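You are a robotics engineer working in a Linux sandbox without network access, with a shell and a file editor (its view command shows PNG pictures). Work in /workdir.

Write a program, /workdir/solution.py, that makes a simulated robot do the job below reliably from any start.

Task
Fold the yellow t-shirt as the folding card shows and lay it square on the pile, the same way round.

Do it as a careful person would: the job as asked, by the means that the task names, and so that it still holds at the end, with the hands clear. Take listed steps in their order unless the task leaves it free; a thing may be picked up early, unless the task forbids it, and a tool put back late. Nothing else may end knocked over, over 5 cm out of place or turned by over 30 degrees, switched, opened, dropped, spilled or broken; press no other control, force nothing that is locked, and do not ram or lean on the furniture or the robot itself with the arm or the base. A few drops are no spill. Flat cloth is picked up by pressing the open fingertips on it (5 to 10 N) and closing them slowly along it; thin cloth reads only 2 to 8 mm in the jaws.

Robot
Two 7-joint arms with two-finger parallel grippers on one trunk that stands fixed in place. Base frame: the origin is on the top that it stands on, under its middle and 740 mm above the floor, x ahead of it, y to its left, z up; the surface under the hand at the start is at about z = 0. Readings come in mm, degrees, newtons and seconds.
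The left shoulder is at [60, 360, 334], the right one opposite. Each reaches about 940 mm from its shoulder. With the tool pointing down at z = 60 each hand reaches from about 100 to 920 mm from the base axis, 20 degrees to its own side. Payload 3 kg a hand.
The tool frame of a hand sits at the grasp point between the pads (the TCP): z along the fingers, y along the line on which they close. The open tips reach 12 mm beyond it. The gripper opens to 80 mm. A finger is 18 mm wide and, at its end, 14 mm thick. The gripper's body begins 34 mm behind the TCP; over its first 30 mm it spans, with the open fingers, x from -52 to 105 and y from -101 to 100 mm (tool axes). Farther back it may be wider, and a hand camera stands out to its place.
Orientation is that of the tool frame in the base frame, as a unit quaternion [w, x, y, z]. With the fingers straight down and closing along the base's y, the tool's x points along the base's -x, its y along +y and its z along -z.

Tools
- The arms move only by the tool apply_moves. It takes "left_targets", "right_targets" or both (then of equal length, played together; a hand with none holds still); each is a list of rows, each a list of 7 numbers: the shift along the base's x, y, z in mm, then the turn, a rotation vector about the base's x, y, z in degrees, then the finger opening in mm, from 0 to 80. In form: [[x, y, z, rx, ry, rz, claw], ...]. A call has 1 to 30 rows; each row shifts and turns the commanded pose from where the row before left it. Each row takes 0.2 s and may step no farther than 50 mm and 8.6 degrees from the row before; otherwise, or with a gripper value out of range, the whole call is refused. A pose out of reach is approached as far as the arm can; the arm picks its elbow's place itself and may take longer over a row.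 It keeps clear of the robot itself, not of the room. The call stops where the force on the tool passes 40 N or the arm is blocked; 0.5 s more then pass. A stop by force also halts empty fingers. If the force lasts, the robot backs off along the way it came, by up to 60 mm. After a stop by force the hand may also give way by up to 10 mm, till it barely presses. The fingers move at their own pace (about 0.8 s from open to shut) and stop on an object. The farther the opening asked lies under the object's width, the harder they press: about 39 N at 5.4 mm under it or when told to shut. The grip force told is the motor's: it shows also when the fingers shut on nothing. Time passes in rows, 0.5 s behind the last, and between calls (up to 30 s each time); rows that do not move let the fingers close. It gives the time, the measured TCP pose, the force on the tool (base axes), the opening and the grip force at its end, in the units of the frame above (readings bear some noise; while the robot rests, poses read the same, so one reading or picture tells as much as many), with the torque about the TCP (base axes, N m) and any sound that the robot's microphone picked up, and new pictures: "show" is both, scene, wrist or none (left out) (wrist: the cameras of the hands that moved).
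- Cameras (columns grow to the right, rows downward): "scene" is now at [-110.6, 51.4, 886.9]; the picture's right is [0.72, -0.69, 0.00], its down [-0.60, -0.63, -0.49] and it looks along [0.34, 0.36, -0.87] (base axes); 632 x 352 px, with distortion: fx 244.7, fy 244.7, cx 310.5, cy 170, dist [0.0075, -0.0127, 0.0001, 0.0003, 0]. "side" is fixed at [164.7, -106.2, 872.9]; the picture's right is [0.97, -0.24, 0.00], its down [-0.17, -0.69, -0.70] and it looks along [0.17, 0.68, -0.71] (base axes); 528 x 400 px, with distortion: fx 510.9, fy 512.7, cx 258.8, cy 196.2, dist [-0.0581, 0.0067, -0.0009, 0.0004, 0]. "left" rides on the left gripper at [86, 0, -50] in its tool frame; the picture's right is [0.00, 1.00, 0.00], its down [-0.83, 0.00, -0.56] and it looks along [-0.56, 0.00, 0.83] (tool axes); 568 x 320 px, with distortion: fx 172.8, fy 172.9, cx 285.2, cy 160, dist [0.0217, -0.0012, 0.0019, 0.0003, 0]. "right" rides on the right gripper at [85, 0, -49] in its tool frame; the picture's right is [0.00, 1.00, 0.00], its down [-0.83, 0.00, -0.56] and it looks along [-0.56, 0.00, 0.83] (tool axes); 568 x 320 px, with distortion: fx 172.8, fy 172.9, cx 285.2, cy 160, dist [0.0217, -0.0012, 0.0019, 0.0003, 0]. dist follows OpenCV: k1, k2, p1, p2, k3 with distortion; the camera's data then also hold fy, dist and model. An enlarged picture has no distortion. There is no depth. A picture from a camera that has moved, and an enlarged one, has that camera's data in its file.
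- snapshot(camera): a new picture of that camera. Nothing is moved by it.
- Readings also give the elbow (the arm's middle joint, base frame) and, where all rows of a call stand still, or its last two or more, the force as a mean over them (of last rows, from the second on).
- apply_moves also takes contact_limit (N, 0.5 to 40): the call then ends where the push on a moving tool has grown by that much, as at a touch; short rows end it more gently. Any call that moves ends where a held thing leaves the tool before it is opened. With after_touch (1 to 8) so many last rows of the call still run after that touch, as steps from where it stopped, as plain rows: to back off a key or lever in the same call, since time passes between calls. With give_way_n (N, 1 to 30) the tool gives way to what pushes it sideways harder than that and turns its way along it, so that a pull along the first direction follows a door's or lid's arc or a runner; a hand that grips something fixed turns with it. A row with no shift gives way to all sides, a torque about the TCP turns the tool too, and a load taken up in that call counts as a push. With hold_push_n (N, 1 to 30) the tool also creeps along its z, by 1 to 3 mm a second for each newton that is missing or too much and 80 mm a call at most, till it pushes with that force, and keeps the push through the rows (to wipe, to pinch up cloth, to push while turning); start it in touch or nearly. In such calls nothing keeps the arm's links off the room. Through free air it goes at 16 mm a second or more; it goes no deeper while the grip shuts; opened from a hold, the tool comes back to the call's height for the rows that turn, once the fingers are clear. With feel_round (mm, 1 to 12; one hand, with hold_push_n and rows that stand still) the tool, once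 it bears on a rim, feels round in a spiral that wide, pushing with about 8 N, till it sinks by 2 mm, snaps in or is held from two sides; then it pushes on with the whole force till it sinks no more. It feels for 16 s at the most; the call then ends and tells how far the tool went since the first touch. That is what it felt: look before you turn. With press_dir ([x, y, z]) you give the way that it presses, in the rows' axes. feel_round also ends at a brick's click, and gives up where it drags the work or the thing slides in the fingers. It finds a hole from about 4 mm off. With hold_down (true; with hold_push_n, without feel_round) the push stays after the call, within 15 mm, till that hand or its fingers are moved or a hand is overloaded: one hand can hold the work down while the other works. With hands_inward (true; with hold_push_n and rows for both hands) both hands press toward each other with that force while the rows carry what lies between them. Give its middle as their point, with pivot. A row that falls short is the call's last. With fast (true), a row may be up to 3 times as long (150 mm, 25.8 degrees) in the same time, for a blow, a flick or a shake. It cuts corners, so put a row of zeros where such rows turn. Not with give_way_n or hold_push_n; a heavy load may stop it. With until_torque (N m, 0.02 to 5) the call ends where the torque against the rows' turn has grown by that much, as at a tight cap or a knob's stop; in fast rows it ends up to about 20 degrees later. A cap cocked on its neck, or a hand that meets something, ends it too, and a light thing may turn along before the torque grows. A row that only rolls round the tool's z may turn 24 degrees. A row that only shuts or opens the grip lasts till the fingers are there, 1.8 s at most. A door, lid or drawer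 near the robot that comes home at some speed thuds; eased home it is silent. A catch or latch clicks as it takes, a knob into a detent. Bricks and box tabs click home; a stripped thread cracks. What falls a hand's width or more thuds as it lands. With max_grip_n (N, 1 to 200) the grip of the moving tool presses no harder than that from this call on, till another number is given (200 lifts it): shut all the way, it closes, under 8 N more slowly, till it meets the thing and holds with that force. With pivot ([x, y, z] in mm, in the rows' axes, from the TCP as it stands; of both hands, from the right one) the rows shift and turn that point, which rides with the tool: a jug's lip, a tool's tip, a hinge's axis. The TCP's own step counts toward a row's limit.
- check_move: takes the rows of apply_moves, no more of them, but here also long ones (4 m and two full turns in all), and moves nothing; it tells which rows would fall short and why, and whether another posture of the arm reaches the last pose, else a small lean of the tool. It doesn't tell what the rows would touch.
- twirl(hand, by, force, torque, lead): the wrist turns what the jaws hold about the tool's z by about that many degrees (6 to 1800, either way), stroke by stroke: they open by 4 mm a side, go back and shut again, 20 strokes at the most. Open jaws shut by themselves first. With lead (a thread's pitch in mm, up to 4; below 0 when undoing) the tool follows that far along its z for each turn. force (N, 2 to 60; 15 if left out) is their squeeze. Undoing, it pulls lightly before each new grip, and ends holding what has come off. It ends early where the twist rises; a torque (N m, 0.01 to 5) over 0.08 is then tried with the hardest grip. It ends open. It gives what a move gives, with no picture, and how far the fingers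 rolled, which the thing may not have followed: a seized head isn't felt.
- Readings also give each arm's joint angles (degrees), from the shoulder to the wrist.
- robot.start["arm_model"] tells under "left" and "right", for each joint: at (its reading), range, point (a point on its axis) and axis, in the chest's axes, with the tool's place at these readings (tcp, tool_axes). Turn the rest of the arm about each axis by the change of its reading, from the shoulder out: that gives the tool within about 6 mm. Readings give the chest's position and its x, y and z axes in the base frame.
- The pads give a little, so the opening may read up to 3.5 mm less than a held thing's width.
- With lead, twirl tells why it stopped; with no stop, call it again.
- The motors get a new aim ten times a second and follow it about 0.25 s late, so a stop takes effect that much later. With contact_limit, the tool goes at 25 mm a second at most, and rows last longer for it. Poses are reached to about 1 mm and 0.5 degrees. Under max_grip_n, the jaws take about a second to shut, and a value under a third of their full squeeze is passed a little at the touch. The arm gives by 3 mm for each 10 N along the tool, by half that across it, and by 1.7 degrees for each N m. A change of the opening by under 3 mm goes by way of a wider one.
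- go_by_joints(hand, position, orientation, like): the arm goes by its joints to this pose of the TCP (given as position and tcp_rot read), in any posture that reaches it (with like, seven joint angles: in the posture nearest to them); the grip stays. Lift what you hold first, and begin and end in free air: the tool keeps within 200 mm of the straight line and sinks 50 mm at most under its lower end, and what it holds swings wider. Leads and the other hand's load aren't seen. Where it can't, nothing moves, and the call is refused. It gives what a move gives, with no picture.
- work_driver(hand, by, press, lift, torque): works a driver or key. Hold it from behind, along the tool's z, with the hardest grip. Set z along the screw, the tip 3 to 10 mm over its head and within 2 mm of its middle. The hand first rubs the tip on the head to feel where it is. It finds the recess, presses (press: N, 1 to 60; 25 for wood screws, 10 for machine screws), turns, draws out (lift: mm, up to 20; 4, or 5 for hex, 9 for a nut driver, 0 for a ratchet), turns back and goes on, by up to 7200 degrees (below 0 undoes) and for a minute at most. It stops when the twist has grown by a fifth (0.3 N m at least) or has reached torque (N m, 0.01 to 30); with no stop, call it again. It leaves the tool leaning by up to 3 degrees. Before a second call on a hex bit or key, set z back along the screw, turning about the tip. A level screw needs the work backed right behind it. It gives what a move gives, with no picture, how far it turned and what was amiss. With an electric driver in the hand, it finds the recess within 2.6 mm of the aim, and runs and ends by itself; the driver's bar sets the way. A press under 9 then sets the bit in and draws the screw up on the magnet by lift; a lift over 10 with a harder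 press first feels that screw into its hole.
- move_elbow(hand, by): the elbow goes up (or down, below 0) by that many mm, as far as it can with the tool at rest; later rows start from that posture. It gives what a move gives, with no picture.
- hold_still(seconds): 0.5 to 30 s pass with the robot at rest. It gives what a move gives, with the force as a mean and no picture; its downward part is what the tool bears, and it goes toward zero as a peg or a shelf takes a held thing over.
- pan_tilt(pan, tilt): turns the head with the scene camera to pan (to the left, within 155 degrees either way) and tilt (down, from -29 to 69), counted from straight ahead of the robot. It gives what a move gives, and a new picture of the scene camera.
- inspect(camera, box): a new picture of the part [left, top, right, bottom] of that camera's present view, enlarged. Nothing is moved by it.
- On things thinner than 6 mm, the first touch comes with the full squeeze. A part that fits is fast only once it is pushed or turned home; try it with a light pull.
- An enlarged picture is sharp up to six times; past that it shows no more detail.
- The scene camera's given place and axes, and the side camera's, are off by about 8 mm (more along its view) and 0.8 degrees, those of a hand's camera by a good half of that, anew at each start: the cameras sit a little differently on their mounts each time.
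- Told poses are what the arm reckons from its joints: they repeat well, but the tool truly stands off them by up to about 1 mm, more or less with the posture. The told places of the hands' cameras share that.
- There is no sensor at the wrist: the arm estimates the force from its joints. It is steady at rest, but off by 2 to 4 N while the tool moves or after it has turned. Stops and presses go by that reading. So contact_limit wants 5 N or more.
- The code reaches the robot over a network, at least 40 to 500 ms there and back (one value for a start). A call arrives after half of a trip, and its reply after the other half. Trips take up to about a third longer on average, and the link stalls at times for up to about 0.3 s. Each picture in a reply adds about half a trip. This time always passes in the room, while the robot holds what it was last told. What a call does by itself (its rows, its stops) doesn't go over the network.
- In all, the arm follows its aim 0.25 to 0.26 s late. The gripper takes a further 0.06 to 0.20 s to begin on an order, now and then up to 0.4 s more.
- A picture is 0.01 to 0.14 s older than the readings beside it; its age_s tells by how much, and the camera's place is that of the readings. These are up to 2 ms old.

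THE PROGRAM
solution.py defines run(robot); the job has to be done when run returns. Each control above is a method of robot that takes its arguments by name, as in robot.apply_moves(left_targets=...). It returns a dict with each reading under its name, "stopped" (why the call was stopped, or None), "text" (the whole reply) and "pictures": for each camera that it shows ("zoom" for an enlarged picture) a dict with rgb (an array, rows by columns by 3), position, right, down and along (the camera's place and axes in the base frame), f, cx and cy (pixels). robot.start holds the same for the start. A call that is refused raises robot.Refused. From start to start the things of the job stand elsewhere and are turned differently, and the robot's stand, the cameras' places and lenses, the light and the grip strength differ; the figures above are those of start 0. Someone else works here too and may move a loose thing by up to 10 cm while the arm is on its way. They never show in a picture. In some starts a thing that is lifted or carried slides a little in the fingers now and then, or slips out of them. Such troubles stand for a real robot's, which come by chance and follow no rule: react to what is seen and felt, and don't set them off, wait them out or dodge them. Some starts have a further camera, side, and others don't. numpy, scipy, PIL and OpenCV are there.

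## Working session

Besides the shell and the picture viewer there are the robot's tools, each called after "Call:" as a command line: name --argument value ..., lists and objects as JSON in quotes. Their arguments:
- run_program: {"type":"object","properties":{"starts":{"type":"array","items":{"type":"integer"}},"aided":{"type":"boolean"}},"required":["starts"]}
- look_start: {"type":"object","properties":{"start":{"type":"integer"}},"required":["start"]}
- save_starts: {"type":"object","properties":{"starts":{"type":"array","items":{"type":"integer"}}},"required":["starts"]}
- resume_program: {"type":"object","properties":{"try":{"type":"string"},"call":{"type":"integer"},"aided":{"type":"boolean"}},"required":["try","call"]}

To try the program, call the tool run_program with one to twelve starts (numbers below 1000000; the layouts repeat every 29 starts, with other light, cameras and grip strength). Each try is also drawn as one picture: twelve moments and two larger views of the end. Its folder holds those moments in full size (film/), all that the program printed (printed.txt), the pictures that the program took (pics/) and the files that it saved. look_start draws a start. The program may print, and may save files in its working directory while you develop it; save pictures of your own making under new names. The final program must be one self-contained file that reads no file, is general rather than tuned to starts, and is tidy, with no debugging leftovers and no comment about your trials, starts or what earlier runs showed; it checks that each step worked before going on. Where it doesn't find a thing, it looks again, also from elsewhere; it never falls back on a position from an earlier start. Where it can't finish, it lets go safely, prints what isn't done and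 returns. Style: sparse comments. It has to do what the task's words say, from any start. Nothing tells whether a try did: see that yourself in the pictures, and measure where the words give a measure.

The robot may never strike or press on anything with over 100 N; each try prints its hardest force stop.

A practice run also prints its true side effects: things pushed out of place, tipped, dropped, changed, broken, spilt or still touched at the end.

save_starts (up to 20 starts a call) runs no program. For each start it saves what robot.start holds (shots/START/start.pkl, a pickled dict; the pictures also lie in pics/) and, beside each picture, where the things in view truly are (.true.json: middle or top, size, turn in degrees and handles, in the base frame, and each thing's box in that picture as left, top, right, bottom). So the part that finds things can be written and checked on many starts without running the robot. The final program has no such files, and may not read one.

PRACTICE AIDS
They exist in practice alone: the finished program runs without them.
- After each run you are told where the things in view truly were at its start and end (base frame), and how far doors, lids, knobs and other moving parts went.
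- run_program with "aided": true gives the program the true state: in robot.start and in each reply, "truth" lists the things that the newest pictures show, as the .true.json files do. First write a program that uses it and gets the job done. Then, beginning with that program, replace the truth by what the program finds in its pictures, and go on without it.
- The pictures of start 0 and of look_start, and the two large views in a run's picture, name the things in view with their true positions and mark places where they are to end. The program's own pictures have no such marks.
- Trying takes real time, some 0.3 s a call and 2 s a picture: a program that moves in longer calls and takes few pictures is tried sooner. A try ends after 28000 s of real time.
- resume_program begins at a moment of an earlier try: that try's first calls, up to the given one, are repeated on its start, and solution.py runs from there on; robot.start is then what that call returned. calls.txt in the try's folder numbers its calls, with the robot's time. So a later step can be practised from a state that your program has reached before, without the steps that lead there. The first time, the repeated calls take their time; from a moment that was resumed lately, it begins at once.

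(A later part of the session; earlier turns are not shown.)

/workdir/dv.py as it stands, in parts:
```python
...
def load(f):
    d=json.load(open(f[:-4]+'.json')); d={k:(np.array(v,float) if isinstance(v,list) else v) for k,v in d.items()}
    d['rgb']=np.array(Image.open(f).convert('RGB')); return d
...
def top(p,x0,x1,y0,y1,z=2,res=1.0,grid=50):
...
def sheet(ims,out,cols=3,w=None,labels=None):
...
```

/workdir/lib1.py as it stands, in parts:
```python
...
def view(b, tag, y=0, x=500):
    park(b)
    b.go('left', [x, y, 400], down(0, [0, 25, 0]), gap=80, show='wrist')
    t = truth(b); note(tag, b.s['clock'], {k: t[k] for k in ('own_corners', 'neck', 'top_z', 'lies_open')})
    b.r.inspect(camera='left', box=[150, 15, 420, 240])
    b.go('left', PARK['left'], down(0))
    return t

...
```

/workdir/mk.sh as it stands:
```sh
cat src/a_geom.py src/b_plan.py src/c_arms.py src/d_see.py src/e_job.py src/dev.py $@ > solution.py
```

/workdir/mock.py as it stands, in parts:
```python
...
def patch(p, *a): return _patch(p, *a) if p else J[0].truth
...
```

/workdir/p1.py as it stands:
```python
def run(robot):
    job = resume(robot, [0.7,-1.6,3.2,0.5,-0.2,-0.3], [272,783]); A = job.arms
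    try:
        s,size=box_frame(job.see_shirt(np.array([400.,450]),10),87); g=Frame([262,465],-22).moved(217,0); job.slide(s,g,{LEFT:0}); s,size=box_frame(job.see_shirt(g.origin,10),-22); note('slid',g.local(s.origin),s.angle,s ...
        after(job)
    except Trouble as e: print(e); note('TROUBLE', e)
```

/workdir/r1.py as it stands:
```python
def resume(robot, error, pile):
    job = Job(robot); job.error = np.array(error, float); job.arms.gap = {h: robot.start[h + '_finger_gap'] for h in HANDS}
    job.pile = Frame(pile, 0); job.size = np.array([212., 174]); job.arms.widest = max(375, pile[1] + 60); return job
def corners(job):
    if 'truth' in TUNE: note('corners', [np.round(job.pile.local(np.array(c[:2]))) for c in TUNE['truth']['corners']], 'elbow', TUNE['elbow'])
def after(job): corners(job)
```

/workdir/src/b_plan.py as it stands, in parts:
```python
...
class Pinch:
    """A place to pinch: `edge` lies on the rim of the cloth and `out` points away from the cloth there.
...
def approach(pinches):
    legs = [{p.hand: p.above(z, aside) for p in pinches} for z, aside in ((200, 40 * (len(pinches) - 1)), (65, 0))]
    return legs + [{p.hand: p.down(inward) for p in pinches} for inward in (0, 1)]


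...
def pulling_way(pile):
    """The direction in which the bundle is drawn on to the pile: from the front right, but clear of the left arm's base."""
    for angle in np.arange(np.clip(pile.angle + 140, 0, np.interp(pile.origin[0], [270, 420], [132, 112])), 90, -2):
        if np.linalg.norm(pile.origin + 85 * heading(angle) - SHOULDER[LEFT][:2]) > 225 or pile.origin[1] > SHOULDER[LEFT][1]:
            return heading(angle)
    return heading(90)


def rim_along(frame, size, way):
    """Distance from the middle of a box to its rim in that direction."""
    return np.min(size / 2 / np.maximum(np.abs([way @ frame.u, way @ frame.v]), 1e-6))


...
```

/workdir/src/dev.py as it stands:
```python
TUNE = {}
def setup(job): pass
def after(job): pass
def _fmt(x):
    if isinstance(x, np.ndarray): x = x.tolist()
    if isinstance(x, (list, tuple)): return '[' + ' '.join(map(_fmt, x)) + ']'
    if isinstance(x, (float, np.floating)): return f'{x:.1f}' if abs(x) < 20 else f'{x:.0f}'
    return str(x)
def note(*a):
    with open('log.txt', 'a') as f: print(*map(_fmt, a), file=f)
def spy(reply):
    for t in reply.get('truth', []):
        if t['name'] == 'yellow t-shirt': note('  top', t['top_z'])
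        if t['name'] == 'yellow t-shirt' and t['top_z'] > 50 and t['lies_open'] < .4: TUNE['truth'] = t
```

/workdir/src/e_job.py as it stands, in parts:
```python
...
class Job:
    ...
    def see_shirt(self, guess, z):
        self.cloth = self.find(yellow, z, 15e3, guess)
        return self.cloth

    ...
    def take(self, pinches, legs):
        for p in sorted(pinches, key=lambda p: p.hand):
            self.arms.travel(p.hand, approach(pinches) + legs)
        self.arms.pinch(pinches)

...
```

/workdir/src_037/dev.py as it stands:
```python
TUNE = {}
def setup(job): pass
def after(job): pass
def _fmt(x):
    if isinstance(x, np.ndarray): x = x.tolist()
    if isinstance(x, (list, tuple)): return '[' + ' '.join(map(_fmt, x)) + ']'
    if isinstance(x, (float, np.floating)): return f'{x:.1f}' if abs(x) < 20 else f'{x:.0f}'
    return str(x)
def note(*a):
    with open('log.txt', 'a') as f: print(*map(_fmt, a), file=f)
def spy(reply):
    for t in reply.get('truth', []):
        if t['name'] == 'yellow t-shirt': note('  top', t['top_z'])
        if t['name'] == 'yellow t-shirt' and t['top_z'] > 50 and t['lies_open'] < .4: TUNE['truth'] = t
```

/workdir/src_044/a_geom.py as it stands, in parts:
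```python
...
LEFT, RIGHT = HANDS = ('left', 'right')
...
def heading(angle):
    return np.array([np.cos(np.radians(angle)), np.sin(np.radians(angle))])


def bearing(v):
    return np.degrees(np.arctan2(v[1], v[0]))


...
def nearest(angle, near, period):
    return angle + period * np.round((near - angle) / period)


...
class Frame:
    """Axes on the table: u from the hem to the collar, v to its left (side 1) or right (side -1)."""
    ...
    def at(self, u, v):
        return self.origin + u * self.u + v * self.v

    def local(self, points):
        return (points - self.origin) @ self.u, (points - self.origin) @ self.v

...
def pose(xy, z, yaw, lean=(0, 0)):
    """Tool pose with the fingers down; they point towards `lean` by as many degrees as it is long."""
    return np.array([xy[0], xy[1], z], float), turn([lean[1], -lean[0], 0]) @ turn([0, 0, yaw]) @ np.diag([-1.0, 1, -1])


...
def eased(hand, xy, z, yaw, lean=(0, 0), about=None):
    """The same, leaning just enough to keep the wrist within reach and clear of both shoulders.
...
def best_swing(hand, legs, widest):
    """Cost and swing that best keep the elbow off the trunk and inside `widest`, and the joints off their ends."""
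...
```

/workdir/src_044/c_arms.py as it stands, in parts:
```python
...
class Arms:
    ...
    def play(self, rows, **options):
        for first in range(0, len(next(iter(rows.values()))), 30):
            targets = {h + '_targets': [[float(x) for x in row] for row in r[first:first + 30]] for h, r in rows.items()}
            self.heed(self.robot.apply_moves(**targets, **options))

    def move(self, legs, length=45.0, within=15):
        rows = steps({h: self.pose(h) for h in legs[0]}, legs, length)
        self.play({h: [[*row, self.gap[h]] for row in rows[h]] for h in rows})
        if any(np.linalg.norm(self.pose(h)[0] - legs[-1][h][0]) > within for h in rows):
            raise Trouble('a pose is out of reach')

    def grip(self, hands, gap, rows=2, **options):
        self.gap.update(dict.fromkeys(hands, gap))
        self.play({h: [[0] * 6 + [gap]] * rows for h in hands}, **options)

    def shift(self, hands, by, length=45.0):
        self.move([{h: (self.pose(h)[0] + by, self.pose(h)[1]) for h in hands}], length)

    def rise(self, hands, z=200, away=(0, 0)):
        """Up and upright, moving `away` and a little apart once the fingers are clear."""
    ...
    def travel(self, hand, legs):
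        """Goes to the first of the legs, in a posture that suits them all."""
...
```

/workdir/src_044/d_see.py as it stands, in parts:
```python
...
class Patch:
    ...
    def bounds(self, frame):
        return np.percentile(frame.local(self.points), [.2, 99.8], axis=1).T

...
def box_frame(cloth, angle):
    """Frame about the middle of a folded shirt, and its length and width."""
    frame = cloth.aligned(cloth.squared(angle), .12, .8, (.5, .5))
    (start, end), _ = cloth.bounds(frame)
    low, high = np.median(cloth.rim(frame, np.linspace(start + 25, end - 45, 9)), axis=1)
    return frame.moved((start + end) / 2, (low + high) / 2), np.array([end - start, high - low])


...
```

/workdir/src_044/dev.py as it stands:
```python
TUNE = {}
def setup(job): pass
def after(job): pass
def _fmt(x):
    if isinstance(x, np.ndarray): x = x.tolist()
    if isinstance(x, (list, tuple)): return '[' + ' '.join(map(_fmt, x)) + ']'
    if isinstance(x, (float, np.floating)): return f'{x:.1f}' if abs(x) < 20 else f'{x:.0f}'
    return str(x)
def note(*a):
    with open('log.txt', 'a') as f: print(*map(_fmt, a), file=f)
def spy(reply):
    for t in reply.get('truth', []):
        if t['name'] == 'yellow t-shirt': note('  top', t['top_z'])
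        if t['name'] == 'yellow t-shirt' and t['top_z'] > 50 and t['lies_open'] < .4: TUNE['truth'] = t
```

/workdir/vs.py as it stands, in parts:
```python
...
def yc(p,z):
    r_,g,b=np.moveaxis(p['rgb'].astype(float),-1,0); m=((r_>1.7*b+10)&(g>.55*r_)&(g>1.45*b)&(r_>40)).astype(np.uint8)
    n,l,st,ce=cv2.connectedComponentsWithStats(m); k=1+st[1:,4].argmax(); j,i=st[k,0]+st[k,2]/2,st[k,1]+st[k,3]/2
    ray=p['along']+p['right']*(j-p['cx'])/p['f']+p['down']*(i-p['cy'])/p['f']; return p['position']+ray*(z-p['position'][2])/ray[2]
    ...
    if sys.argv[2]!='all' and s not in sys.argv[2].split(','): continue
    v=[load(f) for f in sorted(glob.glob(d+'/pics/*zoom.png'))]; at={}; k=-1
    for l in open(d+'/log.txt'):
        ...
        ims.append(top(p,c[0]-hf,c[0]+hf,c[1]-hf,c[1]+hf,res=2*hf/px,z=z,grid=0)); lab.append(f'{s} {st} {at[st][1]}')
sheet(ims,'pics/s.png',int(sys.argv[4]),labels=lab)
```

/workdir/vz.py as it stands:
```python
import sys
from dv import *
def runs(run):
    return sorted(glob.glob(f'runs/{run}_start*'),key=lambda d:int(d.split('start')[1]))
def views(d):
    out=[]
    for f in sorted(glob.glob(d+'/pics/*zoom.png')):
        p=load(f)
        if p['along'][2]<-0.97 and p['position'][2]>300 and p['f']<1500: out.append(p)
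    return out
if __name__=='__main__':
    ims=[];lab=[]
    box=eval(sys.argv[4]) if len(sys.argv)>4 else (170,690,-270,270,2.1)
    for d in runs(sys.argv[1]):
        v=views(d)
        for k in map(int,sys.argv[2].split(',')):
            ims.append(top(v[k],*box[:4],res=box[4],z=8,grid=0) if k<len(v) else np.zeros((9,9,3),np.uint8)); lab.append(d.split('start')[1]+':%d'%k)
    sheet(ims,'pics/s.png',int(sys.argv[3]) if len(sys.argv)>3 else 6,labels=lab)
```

```bash
cd /workdir && cat e14.py | head -40 | cut -c1-220; cat e15.py e16.py | cut -c1-200 | head -50
```

```text
STY = {'A': dict(k=3, slide=1, f=7, out=4, lean=0), 'B': dict(k=9, slide=1, f=7, out=4, lean=0), 'C': dict(k=9, slide=0, f=7, out=4, lean=0),
       'D': dict(k=3, slide=1, f=12, out=4, lean=0), 'E': dict(k=9, slide=0, f=7, out=-8, lean=0), 'F': dict(k=3, slide=1, f=7, out=4, lean=6)}
def one(b, h, e, n, name, depth, yaw0=0):
    s = STY[name]; gap = depth + s['out']
    C = e + n * (gap / 2 - depth); R = rv(np.array([-n[1], n[0], 0]) * s['lean']) @ down(yaw_for(n, yaw0))
    b.gap[h] = gap
    b.path(h, [(P3(C, 64), R), (P3(C, 19), None)])
    b.grip(h, [gap] * 3, hold_push_n=s['f'])
    z0 = b.pose(h)[0][2]; f0 = b.s[h + '_contact_force'][2]; t0 = b.s['clock']
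    k = s['k']
    b.play({h: [[*(-n * gap / 2 / k * s['slide']), 0, 0, 0, 0, gap * (1 - (i + 1) / k)] for i in range(k)] + [[0] * 7] * 2}, hold_push_n=s['f'])
    b.gap[h] = 0; t1 = b.s['clock']; g1 = b.s[h + '_finger_gap']
    p = b.pose(h)[0]
    b.play({h: [[0, 0, 10, 0, 0, 0, 0]] + [[0] * 7]})
    note('P', name, depth, h, g1, b.s[h + '_finger_gap'], b.s[h + '_grasp_force'], z0, f0, round(t1 - t0, 1))
    b.play({h: [[*(n * 8), 0, 0, 0, 0, 30], [*(n * 8), 0, 0, 0, 0, 40], [0, 0, 40, 0, 0, 0, 40]]})

def run(robot):
    global O, U, V0
    b = Bot(robot)
    i = ST.index(start_id(robot))
    park(b)
    names = list(STY); j = i
    jump(b, 'left', P3(W(18, 150), 200))
    one(b, 'left', W(18, 166), V0, names[i % 6], 34)
    park(b)
    for h, sg in (('right', 1), ('left', -1)):
        jump(b, h, P3(W(140, 150 * sg), 200))
        for u, v, a in ([(85, 166, 90), (155, 166, 90), (225, 166, 90), (343, 250, 90)] if sg > 0 else [(18, 166, 90), (85, 166, 90), (155, 166, 90), (225, 166, 90)]) + [(424, 103, 21), (0, 60, 180)]:
            r = b.r.inspect(camera=h, box=[0, 0, 568, 320]); b.s['truth'] = r.get('truth'); t = truth(b)
            if t: d = np.array(t['centre'][:2]) - [436, 0]
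            else: d = np.zeros(2)
            j += 1
            one(b, h, W(u, v * sg) + d, N(a * sg), names[j % 6], 30, 0 if a == 90 else -90 * S[h] * -1)
        park(b)
    see(b, 'end', 500, 0, 3)

def run(robot):
    b = Bot(robot)
    i = ST.index(start_id(robot)); lane = -20
    E1 = [(100, 70, 100, 150), (70, 50, 30, 90), (42, 26, -38, 30)]
    E2 = [(115, 50, 150, 115), (100, 65, 100, 140), (70, 50, 30, 90), (42, 26, -38, 30)]
    L1 = lambda top: [(-230, top - 45, 1), (-80, 330, 1), (100, 170, 1)]
    L2 = [(-215, 510, 1), (-80, 350, 1), (100, 175, .6)]
    L3 = [(-215, 510, 1), (-80, 350, .7), (60, 215, .3), (110, 165, 0)]
    L4 = lambda top: [(-200, top - 25, 1), (-80, 320, 1), (100, 170, .6)]
    c = [dict(tilt=.5, top=500, s0=-235, lay=L1(500), end=E1),
         dict(tilt=.5, top=500, s0=-235, lay=L1(500), end=E2),
         dict(tilt=.5, top=525, s0=-250, lay=L2, end=E1),
         dict(tilt=.5, top=525, s0=-250, lay=L3, end=E2),
         dict(tilt=.7, top=525, s0=-250, lay=L2, end=E1),
         dict(tilt=.7, top=525, s0=-250, lay=L3, end=E2),
         dict(tilt=.3, top=525, s0=-250, lay=L2, end=E1),
         dict(tilt=.5, top=450, s0=-240, lay=L4(450), end=E1),
         dict(tilt=.7, top=450, s0=-240, lay=L4(450), end=E2),
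         dict(tilt=.5, top=525, s0=-250, lay=L2, end=E1, step=45),
         dict(tilt=.5, top=525, s0=-250, lay=L2, end=E1, slack=-2),
         dict(tilt=.5, top=400, s0=-240, lay=L4(400), end=E2)][i]
    note(c['tilt'], c['top'])
    park(b)
    flip5(b, lane, 235, c)
    away(b)
    t, P = see(b, 'flipped', 500, 0, 3)
    oc = np.array(t['own_corners'])[:, :2]; neck = np.array(t['neck'][:2])
    k = oc[1]; ang = np.degrees(np.arctan2(*(neck - k)[::-1])) + np.degrees(np.arctan2(166, 435))
    U = dirv(ang); V = dirv(ang + 90); O = neck - 435 * U
    Q = P[np.abs((P - O) @ U - 325) < 12]; tip = O + 325 * U + np.percentile((Q - O) @ V, 99.5) * V
    f = lambda u: round(np.percentile((P[np.abs((P - O) @ U - u) < 12] - O) @ V, .5))
    note('  axis', round(ang, 1), O.round(), 'tip v', round((tip - O) @ V), 'fold', f(30), f(200), f(390))
    nearfar(b, k + U * 18 - V * 15, tip - V * 15)
    A = firm(b, {'left': dict(e=k + U * 18, n=V, yaw=yaw_for(V, 0), depth=34, gap=38), 'right': dict(e=tip, n=V, yaw=yaw_for(V, 0), depth=36, gap=40)})
    l = [(32, 40, 45, 55), (0, 0, 30, 36), (20, 20, 40, 45)][i % 3]
    fold2(b, A, {h: mirror(A[h], O + 90 * V, V) for h in A}, {'left': dict(z=l[2], lean=l[0], dyaw=0), 'right': dict(z=l[3], lean=l[1], dyaw=0), 'rel': 'plain', 'k': .7})
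    away(b)
    t, P = see(b, 'strip', 500, 0, 10)

def run(robot):
    b = Bot(robot)
    i = ST.index(start_id(robot)); lane = -20
    c = dict(tilt=[0, .25, .5][i % 3], top=[420, 450, 480, 450][i // 3], s0=[-240, -240, -240, -190][i // 3])
    style = [dict(l=(32, 40, 45, 55)), dict(l=(45, 45, 58, 60)), dict(l=(32, 40, 45, 55), dep=28), dict(l=(15, 30, 32, 48))][i % 4]
    note(c, style)
    park(b)
    flip6(b, lane, 235, c)
    away(b)
    t, P = see(b, 'flipped', 500, 0, 3)
```

```bash
cd /workdir && cat > rb.py <<'E'
# usage: rb.py extra.py 'RUNDIR stage code' ...  -> builds a batch of resume probes, told apart by the left hand's place
import sys,re,os,json,glob
T=[]
for a in sys.argv[2:]:
    d,st,code=a.split(' ',2); L=open(f'runs/{d}/log.txt').read(); k=-1; at={}
    for l in L.split('\n')[:-1]:
        w=l.split()[0]
        if w in('top','look'): k+=1
        else: at[w]=k
    C=[l.split() for l in open(f'runs/{d}/calls.txt') if 'inspect' in l]; c=C[at[st]]
    g=lambda n,m: [float(x) for x in re.sub(r'[\[\]]','',re.findall(n+r' (.*)',L)[-1]).split()[:m]]
    T.append(f"({c[1]}, {g('mount',6)}, {g('pile',3)}, {g('spread',3)}, {g(st,3) if st not in ('ready','slid','placed') else [0,0,0]}, {code!r})"); print(d,'call',c[0],c[1])
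open('p1.py','w').write('T = ['+',\n'.join(T)+''']
def run(robot):
    t, e, p, h, s, code = min(T, key=lambda t: abs(t[0] - robot.start['clock']))
    job = resume(robot, e, p[:2]); job.pile = Frame(p[:2], p[2]); job.home = Frame(h[:2], h[2]).at(230, 0); A = job.arms; note('probe', code); a = s[2]
    try:
        job.picture = robot.start['pictures']['zoom']; job.cloth = patch(job.picture, job.error, yellow, 16)
        exec(code); after(job)
    except Trouble as e: print(e); note('TROUBLE', e)
''')
os.system(f'sh mk.sh r1.py {sys.argv[1]} p1.py')
E
cat > h1.py <<'E'
def finish(job):
    pile = job.pile; job.arms.rise([LEFT], away=(100, -60))
    placed, size = box_frame(job.see_shirt(pile.origin, 58), pile.angle)
    note('placed', pile.local(placed.origin), placed.angle - pile.angle, size, job.cloth.bounds(pile))
def hang(job, angle, at, flip, depth=40, lean=15, brush=35, top=310):
    """at: direction of the pinch from the collar; flip: turn over"""
    A = job.arms; pile = job.pile; b, size = box_frame(job.cloth, angle)
    out = heading(b.angle + at); r = rim_along(b, size, out); far = 2 * r - depth
    way = heading(pile.angle + (-at if flip else at))
    by = nearest(bearing(way) - bearing(out) + 180 * flip, 0, 360)
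    plans = []
    for yaw in (-180, 0, 180):
        for turn_by in (by, by - np.copysign(360, by)):
            if abs(turn_by) > 215: continue
            p = Pinch(LEFT, b.origin + r * out, out, yaw, depth, spare=8, height=22, lean=6, push=10)
            goal = pile.origin + way * (r - depth); s0 = p.spot - .55 * far * out; s1 = goal - (far + 12) * way
            L = [eased(LEFT, p.spot - f * far * out, z, p.yaw) for f, z in ((.03, 65), (.2, 140), (.45, 220), (.55, top))]
            L += [eased(LEFT, s0 + t * (s1 - s0), top, p.yaw + t * turn_by) for t in np.linspace(.125, 1, 8)]
            L += [eased(LEFT, goal - f * far * way, 60 + z * far, p.yaw + turn_by, -l * lean * way) for f, z, l in ((1.06, 1.08, 0), (.85, .93, .1), (.55, .7, .4), (.25, .42, .8), (0, .12, 1), (-brush / far, .08, 1))]
            legs = [{LEFT: x} for x in L]
            plans.append((best_swing(LEFT, approach([p]) + legs, A.widest)[0], len(plans), p, legs))
    c, _, p, legs = min(plans); note('cost', [x[0] for x in plans])
    job.take([p], legs); A.move(legs[:12], 25)
    job.robot.snapshot(camera='scene')
    A.move(legs[12:-1], 18, 40); A.grip([LEFT], 36); A.move(legs[-1:], 14, 40); finish(job)
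E
python rb.py h1.py '045_start22 packet hang(job, a, 180, True)' '045_start17 bundle hang(job, a, 90, False, 44)'
```

```text
045_start22 call 55 108.9
045_start17 call 74 152.6
```

Call:
resume_program --try "045_start22" --call 55 --aided true

```text
start 22: the program ran to its end; ended at 144 s after 17 calls; force stops 0; side effects: none; picture: runs/046_start22/film.png
truly, at the start (base frame, mm): yellow t-shirt middle [436.0, 0.0, 2.0], its own corners (two of the hem, then the upper outer ends) [[193.0, 150.0, 2.0], [217.0, -182.0, 2.0], [568.0, -243.0, 3.0], [533.0, 260.0, 3.0]], the middle of its top edge [639.0, 15.0, 2.0], 100% lying open; folding card middle [652.0, 431.0, 107.0], turned -81.0 degrees; leaflet middle [689.0, -500.0, 133.0], turned -90.0 degrees; small wire guard middle [350.0, -410.0, 77.0], turned -90.0 degrees; black thumb nut middle [436.0, -496.0, 70.0], turned -90.0 degrees; cracked propeller middle [350.0, -410.0, 40.0], turned -70.0 degrees; exhaust fan middle [350.0, -410.0, 37.0], turned -90.0 degrees; black thumb nut middle [264.0, -324.0, 70.0], turned -90.0 degrees; folded red t-shirt middle [341.0, 397.0, 31.0], turned -67.0 degrees; folded blue t-shirt middle [348.0, 404.0, 10.0], turned -69.0 degrees
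truly, at the end (base frame, mm): yellow t-shirt middle [339.0, 410.0, 57.0], its own corners (two of the hem, then the upper outer ends) [[351.0, 453.0, 47.0], [425.0, 360.0, 45.0], [475.0, 430.0, 11.0], [395.0, 421.0, 44.0]], the middle of its top edge [434.0, 420.0, 43.0], 30% lying open; small wire guard middle [350.0, -410.0, 77.0], turned -90.0 degrees; black thumb nut middle [436.0, -496.0, 70.0], turned -90.0 degrees; spinner nut middle [350.0, -410.0, 61.0], turned -90.0 degrees; cracked propeller middle [350.0, -410.0, 40.0], turned -70.0 degrees; exhaust fan middle [350.0, -410.0, 37.0], turned -90.0 degrees; folded red t-shirt middle [341.0, 397.0, 31.0], turned -67.0 degrees; black thumb nut middle [264.0, -324.0, 70.0], turned -90.0 degrees; folded blue t-shirt middle [348.0, 404.0, 10.0], turned -69.0 degrees; folding card middle [652.0, 431.0, 107.0], turned -81.0 degrees; leaflet middle [689.0, -500.0, 133.0], turned -90.0 degrees
```

Call:
resume_program --try "045_start17" --call 74 --aided true

```text
start 17: the program ran to its end; ended at 189 s after 18 calls; force stops 0; side effects: none; picture: runs/047_start17/film.png
truly, at the start (base frame, mm): yellow t-shirt middle [436.0, -99.0, 2.0], its own corners (two of the hem, then the upper outer ends) [[193.0, 50.0, 2.0], [217.0, -282.0, 2.0], [568.0, -343.0, 3.0], [533.0, 160.0, 3.0]], the middle of its top edge [639.0, -85.0, 2.0], 100% lying open; small wire guard middle [350.0, -510.0, 77.0], turned -90.0 degrees; black thumb nut middle [436.0, -596.0, 70.0], turned -90.0 degrees; spinner nut middle [350.0, -510.0, 61.0], turned -90.0 degrees; cracked propeller middle [350.0, -510.0, 40.0], turned -70.0 degrees; exhaust fan middle [350.0, -510.0, 37.0], turned -90.0 degrees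; leaflet middle [689.0, -600.0, 133.0], turned -90.0 degrees; black thumb nut middle [264.0, -424.0, 70.0], turned -90.0 degrees; folding card middle [627.0, 349.0, 107.0], turned -85.0 degrees; scrap tray middle [472.0, -750.0, 13.0], turned -90.0 degrees
truly, at the end (base frame, mm): yellow t-shirt middle [257.0, 166.0, 53.0], its own corners (two of the hem, then the upper outer ends) [[327.0, 210.0, 55.0], [336.0, 105.0, 44.0], [279.0, 64.0, 3.0], [281.0, 153.0, 59.0]], the middle of its top edge [350.0, 192.0, 48.0], 28% lying open; small wire guard middle [350.0, -510.0, 77.0], turned -90.0 degrees; spinner nut middle [350.0, -510.0, 61.0], turned -90.0 degrees; black thumb nut middle [264.0, -424.0, 70.0], turned -90.0 degrees; black thumb nut middle [436.0, -596.0, 70.0], turned -90.0 degrees; folded red t-shirt middle [270.0, 189.0, 31.0], turned -90.0 degrees; cracked propeller middle [350.0, -510.0, 40.0], turned -70.0 degrees; exhaust fan middle [350.0, -510.0, 37.0], turned -90.0 degrees; folded blue t-shirt middle [280.0, 192.0, 10.0], turned -93.0 degrees
```

```bash
cd /workdir && cat > pv.py <<'E'
# usage: pv.py FIRST LAST cols px [idx,...] : last top view(s) of each probe, with its log
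import sys
from vz import *
exec(open('vs.py').read().split("Z=dict")[0].split("# usage")[1].split("\n",1)[1])
ims=[];lab=[];px=int(sys.argv[4]); ks=eval(sys.argv[5]) if len(sys.argv)>5 else [-1]
for n in range(int(sys.argv[1]),int(sys.argv[2])+1):
    for d in runs('%03d'%n):
        L=open(d+'/log.txt').read().split('\n'); print(d[5:], '|'.join(l.strip()[:170] for l in L if not l.startswith('probe')))
        v=[load(f) for f in sorted(glob.glob(d+'/pics/*zoom.png'))]; t=[l.split()[1] for l in L if l.startswith('  top')]
        for k in ks:
            p=v[k]; z=58 if float(t[k])>66 else 18; c=yc(p,z); hf=150
            ims.append(top(p,c[0]-hf,c[0]+hf,c[1]-hf,c[1]+hf,res=2*hf/px,z=z,grid=0)); lab.append(d[5:].replace('start','')+' '+t[k])
sheet(ims,'pics/s.png',int(sys.argv[3]),labels=lab)
E
python pv.py 46 47 2 300
```

```text
046_start22 cost [169 23 210 2032 169 23]|shut [5.1]|top 93|placed [4.8 6.6] -4.8 [263 179] [[-126 137] [-111 96]]|corners [[-113 90] [-76 -62] [139 -42] [121 86]] elbow 355|
047_start17 cost [4.1 1068 832 19.9 4.1 1068]|shut [8.1]|top 92|placed [0.5 -21] -0.6 [189 225] [[-94 95] [-142 92]]|corners [[-92 -109] [51 -147] [86 76] [-68 84]] elbow 378|
```

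View /workdir/pics/s.png

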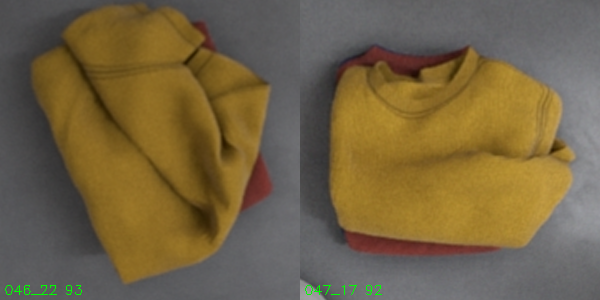

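```bash
cd /workdir && cat >> h1.py <<'E'
def drag(job, depth=48, zs=(70, 130, 145, 110), zend=72, zopen=64, out=18, over=(-2, 14), lean=0, delta=8, pat=None, alpha=None, speed=18, plean=9, slow=3):
    A = job.arms; pile = job.pile; way = pulling_way(pile); b, size = box_frame(job.cloth, pile.angle)
    angle = bearing(way) - pile.angle - delta; w = heading(b.angle + angle); corner = np.clip((angle - 112) / 25, 0, 1)
    o = heading(b.angle + 90 + corner * (angle - 90)); spot = b.origin + w * (rim_along(b, size, w) - depth / (w @ o))
    p = Pinch(LEFT, spot + depth * o, o, b.angle, depth, spare=8, height=22, lean=plean, push=12)
    goal = pile.at(*(np.array(b.local(p.spot)) + over)); yaw = p.yaw + nearest(pile.angle - b.angle, 0, 360)
    rim = pile.origin - way * rim_along(pile, job.size, way)
    st = zip([p.spot + 10 * way, rim + 10 * way, goal - 115 * way, goal - 40 * way, goal], [*zs, zend], (0, .3, .6, 1, 1))
    legs = [{LEFT: eased(LEFT, xy, z, yaw if i else p.yaw, -lean * l * way)} for i, (xy, z, l) in enumerate(st)]
    job.take([p], legs); A.move(legs, speed); place, axes = A.pose(LEFT)
    if zopen != zend: A.move([{LEFT: (np.r_[place[:2], zopen], axes)}], 10)
    A.gap[LEFT] = depth + 2
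    A.play({LEFT: [[*(p.out * out / slow), 0, 0, 0, 0, g] for g in np.linspace(8, depth + 2, slow + 1)[1:]] + [[0] * 6 + [depth + 2]] * 2})
    A.shift([LEFT], [0, 0, 40], 25); finish(job)
    if pat:
        A.gap[LEFT] = 0
        for i, (du, dv) in enumerate(pat):
            xy = goal + du * pile.u + dv * pile.v; legs = [{LEFT: eased(LEFT, xy, z, yaw)} for z in (200, 125, 76, 125)]
            if not i: A.travel(LEFT, legs)
            A.move(legs[1:3], 25); note('pat', A.now['left_contact_force'][2]); A.move(legs[3:])
        finish(job)
E
python rb.py h1.py '045_start17 ready drag(job, zend=88, zopen=88)' '045_start3 ready drag(job, pat=[(0,0),(40,0),(-40,0)])' '045_start14 ready drag(job, zs=(60,100,105,95), zend=85, zopen=85)' '045_start19 ready drag(job, depth=36, zs=(60,100,105,95))'
```

```text
045_start17 call 84 176.2
045_start3 call 78 167.7
045_start14 call 87 176.3
045_start19 call 86 197.6
```

Call:
resume_program --try "045_start17" --call 84 --aided true

```text
start 17: the program ran to its end; ended at 198 s after 14 calls; force stops 0; side effects: none; picture: runs/048_start17/film.png
truly, at the start (base frame, mm): yellow t-shirt middle [436.0, -99.0, 2.0], its own corners (two of the hem, then the upper outer ends) [[193.0, 50.0, 2.0], [217.0, -282.0, 2.0], [568.0, -343.0, 3.0], [533.0, 160.0, 3.0]], the middle of its top edge [639.0, -85.0, 2.0], 100% lying open; small wire guard middle [350.0, -510.0, 77.0], turned -90.0 degrees; black thumb nut middle [436.0, -596.0, 70.0], turned -90.0 degrees; spinner nut middle [350.0, -510.0, 61.0], turned -90.0 degrees; cracked propeller middle [350.0, -510.0, 40.0], turned -70.0 degrees; exhaust fan middle [350.0, -510.0, 37.0], turned -90.0 degrees; leaflet middle [689.0, -600.0, 133.0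], turned -90.0 degrees; black thumb nut middle [264.0, -424.0, 70.0], turned -90.0 degrees; folding card middle [627.0, 349.0, 107.0], turned -85.0 degrees; scrap tray middle [472.0, -750.0, 13.0], turned -90.0 degrees
truly, at the end (base frame, mm): yellow t-shirt middle [253.0, 203.0, 56.0], its own corners (two of the hem, then the upper outer ends) [[332.0, 233.0, 49.0], [340.0, 161.0, 52.0], [289.0, 217.0, 46.0], [280.0, 180.0, 65.0]], the middle of its top edge [363.0, 204.0, 43.0], 27% lying open; small wire guard middle [350.0, -510.0, 77.0], turned -90.0 degrees; spinner nut middle [350.0, -510.0, 61.0], turned -90.0 degrees; black thumb nut middle [264.0, -424.0, 70.0], turned -90.0 degrees; black thumb nut middle [436.0, -596.0, 70.0], turned -90.0 degrees; folded red t-shirt middle [270.0, 189.0, 31.0], turned -90.0 degrees; cracked propeller middle [350.0, -510.0, 40.0], turned -70.0 degrees; exhaust fan middle [350.0, -510.0, 37.0], turned -90.0 degrees; folded blue t-shirt middle [280.0, 192.0, 10.0], turned -93.0 degrees
```

Call:
resume_program --try "045_start3" --call 78 --aided true

```text
start 3: the program ran to its end; ended at 209 s after 25 calls; force stops 0; side effects: none; picture: runs/049_start3/film.png
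truly, at the start (base frame, mm): yellow t-shirt middle [436.0, -100.0, 2.0], its own corners (two of the hem, then the upper outer ends) [[193.0, 50.0, 2.0], [217.0, -282.0, 2.0], [568.0, -343.0, 3.0], [533.0, 160.0, 3.0]], the middle of its top edge [639.0, -85.0, 2.0], 100% lying open; folding card middle [657.0, 332.0, 107.0], turned -94.0 degrees; small wire guard middle [350.0, -510.0, 77.0], turned -90.0 degrees; spinner nut middle [350.0, -510.0, 61.0], turned -90.0 degrees; black thumb nut middle [264.0, -424.0, 70.0], turned -90.0 degrees; cracked propeller middle [350.0, -510.0, 40.0], turned -70.0 degrees; exhaust fan middle [350.0, -510.0, 37.0], turned -90.0 degrees; black thumb nut middle [436.0, -596.0, 70.0], turned -90.0 degrees; leaflet middle [689.0, -600.0, 133.0], turned -90.0 degrees; folded red t-shirt middle [273.0, 223.0, 31.0], turned -96.0 degrees
truly, at the end (base frame, mm): yellow t-shirt middle [253.0, 227.0, 55.0], its own corners (two of the hem, then the upper outer ends) [[343.0, 251.0, 49.0], [333.0, 152.0, 53.0], [288.0, 233.0, 46.0], [265.0, 202.0, 66.0]], the middle of its top edge [360.0, 230.0, 43.0], 26% lying open; small wire guard middle [350.0, -510.0, 77.0], turned -90.0 degrees; spinner nut middle [350.0, -510.0, 61.0], turned -90.0 degrees; black thumb nut middle [264.0, -424.0, 70.0], turned -90.0 degrees; black thumb nut middle [436.0, -596.0, 70.0], turned -90.0 degrees; folded red t-shirt middle [273.0, 223.0, 31.0], turned -96.0 degrees; cracked propeller middle [350.0, -510.0, 40.0], turned -70.0 degrees; exhaust fan middle [350.0, -510.0, 37.0], turned -90.0 degrees; folded blue t-shirt middle [283.0, 221.0, 10.0], turned -98.0 degrees
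```

Call:
resume_program --try "045_start14" --call 87 --aided true

```text
start 14: the program ran to its end; ended at 198 s after 14 calls; force stops 0; side effects: none; picture: runs/050_start14/film.png
truly, at the start (base frame, mm): yellow t-shirt middle [436.0, 200.0, 2.0], its own corners (two of the hem, then the upper outer ends) [[193.0, 350.0, 2.0], [217.0, 18.0, 2.0], [568.0, -43.0, 3.0], [533.0, 460.0, 3.0]], the middle of its top edge [639.0, 215.0, 2.0], 100% lying open; folded red t-shirt middle [241.0, 547.0, 31.0], turned -85.0 degrees; small wire guard middle [350.0, -210.0, 77.0], turned -90.0 degrees; folding card middle [689.0, 535.0, 107.0], turned -90.0 degrees; spinner nut middle [350.0, -210.0, 61.0], turned -90.0 degrees; folded blue t-shirt middle [253.0, 555.0, 10.0], turned -87.0 degrees; cracked propeller middle [350.0, -210.0, 40.0], turned -70.0 degrees; exhaust fan middle [350.0, -210.0, 37.0], turned -90.0 degrees; black thumb nut middle [436.0, -296.0, 70.0], turned -90.0 degrees
truly, at the end (base frame, mm): yellow t-shirt middle [227.0, 553.0, 54.0], its own corners (two of the hem, then the upper outer ends) [[299.0, 586.0, 50.0], [300.0, 537.0, 47.0], [248.0, 593.0, 61.0], [260.0, 527.0, 47.0]], the middle of its top edge [340.0, 561.0, 43.0], 29% lying open; black thumb nut middle [436.0, -296.0, 70.0], turned -90.0 degrees; folded red t-shirt middle [241.0, 547.0, 31.0], turned -85.0 degrees; folded blue t-shirt middle [253.0, 555.0, 10.0], turned -87.0 degrees; small wire guard middle [350.0, -210.0, 77.0], turned -90.0 degrees; scrap tray middle [472.0, -450.0, 13.0], turned -90.0 degrees; spinner nut middle [350.0, -210.0, 61.0], turned -90.0 degrees; new propeller middle [270.0, -435.0, 13.0], turned -93.0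 degrees; cracked propeller middle [350.0, -210.0, 40.0], turned -70.0 degrees; exhaust fan middle [350.0, -210.0, 37.0], turned -90.0 degrees; leaflet middle [689.0, -300.0, 133.0], turned -90.0 degrees
```

Call:
resume_program --try "045_start19" --call 86 --aided true

```text
start 19: the program ran to its end; ended at 226 s after 15 calls; force stops 0; side effects: none; picture: runs/051_start19/film.png
truly, at the start (base frame, mm): yellow t-shirt middle [436.0, 201.0, 2.0], its own corners (two of the hem, then the upper outer ends) [[193.0, 350.0, 2.0], [217.0, 18.0, 2.0], [568.0, -43.0, 3.0], [533.0, 460.0, 3.0]], the middle of its top edge [638.0, 215.0, 2.0], 100% lying open; folded red t-shirt middle [214.0, 555.0, 31.0], turned -90.0 degrees; folded blue t-shirt middle [224.0, 557.0, 10.0], turned -93.0 degrees; folding card middle [652.0, 621.0, 107.0], turned -87.0 degrees; leaflet middle [689.0, -300.0, 133.0], turned -90.0 degrees; small wire guard middle [350.0, -210.0, 77.0], turned -90.0 degrees; black thumb nut middle [436.0, -296.0, 70.0], turned -90.0 degrees; cracked propeller middle [350.0, -210.0, 40.0], turned -70.0 degrees; exhaust fan middle [350.0, -210.0, 37.0], turned -90.0 degrees; black thumb nut middle [264.0, -124.0, 70.0], turned -90.0 degrees
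truly, at the end (base frame, mm): yellow t-shirt middle [209.0, 560.0, 54.0], its own corners (two of the hem, then the upper outer ends) [[292.0, 589.0, 51.0], [296.0, 530.0, 48.0], [217.0, 594.0, 66.0], [229.0, 539.0, 46.0]], the middle of its top edge [316.0, 567.0, 45.0], 28% lying open; black thumb nut middle [436.0, -296.0, 70.0], turned -90.0 degrees; folded red t-shirt middle [214.0, 555.0, 31.0], turned -90.0 degrees; small wire guard middle [350.0, -210.0, 77.0], turned -90.0 degrees; folded blue t-shirt middle [224.0, 557.0, 10.0], turned -93.0 degrees; scrap tray middle [472.0, -450.0, 13.0], turned -90.0 degrees; spinner nut middle [350.0, -210.0, 61.0], turned -90.0 degrees; new propeller middle [270.0, -435.0, 13.0], turned -93.0 degrees; cracked propeller middle [350.0, -210.0, 40.0], turned -70.0 degrees; exhaust fan middle [350.0, -210.0, 37.0], turned -90.0 degrees; leaflet middle [689.0, -300.0, 133.0], turned -90.0 degrees
```

```bash
cd /workdir; python pv.py 48 51 4 330
```

```text
048_start17 shut [7.8]|top 99|placed [-5.1 11.6] -1.6 [214 190] [[-114 102] [-84 109]]|corners [[-113 -83] [83 -82] [96 97] [-82 111]] elbow 364|
049_start3 shut [7.6]|top 98|placed [-8.3 -4.5] -3.1 [209 188] [[-116 97] [-99 95]]|pat 2.3|pat 1.3|pat 2.2|top 83|placed [-7.9 -3.0] -3.6 [210 192] [[-116 97] [-100 98]]|corners [[-116 -90] [75 -100] [92 85] [-75 94]] elbow 379|
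050_start14 shut [8.4]|top 81|placed [0.5 4.2] -0.2 [217 196] [[-108 109] [-94 103]]|corners [[-96 103] [-96 -90] [98 -84] [90 104]] elbow 432|
051_start19 shut [7.9]|top 77|placed [7.1 1.4] 2.3 [207 201] [[-97 109] [-101 103]]|corners [[-94 96] [-89 -97] [100 -97] [90 101]] elbow 438|
```

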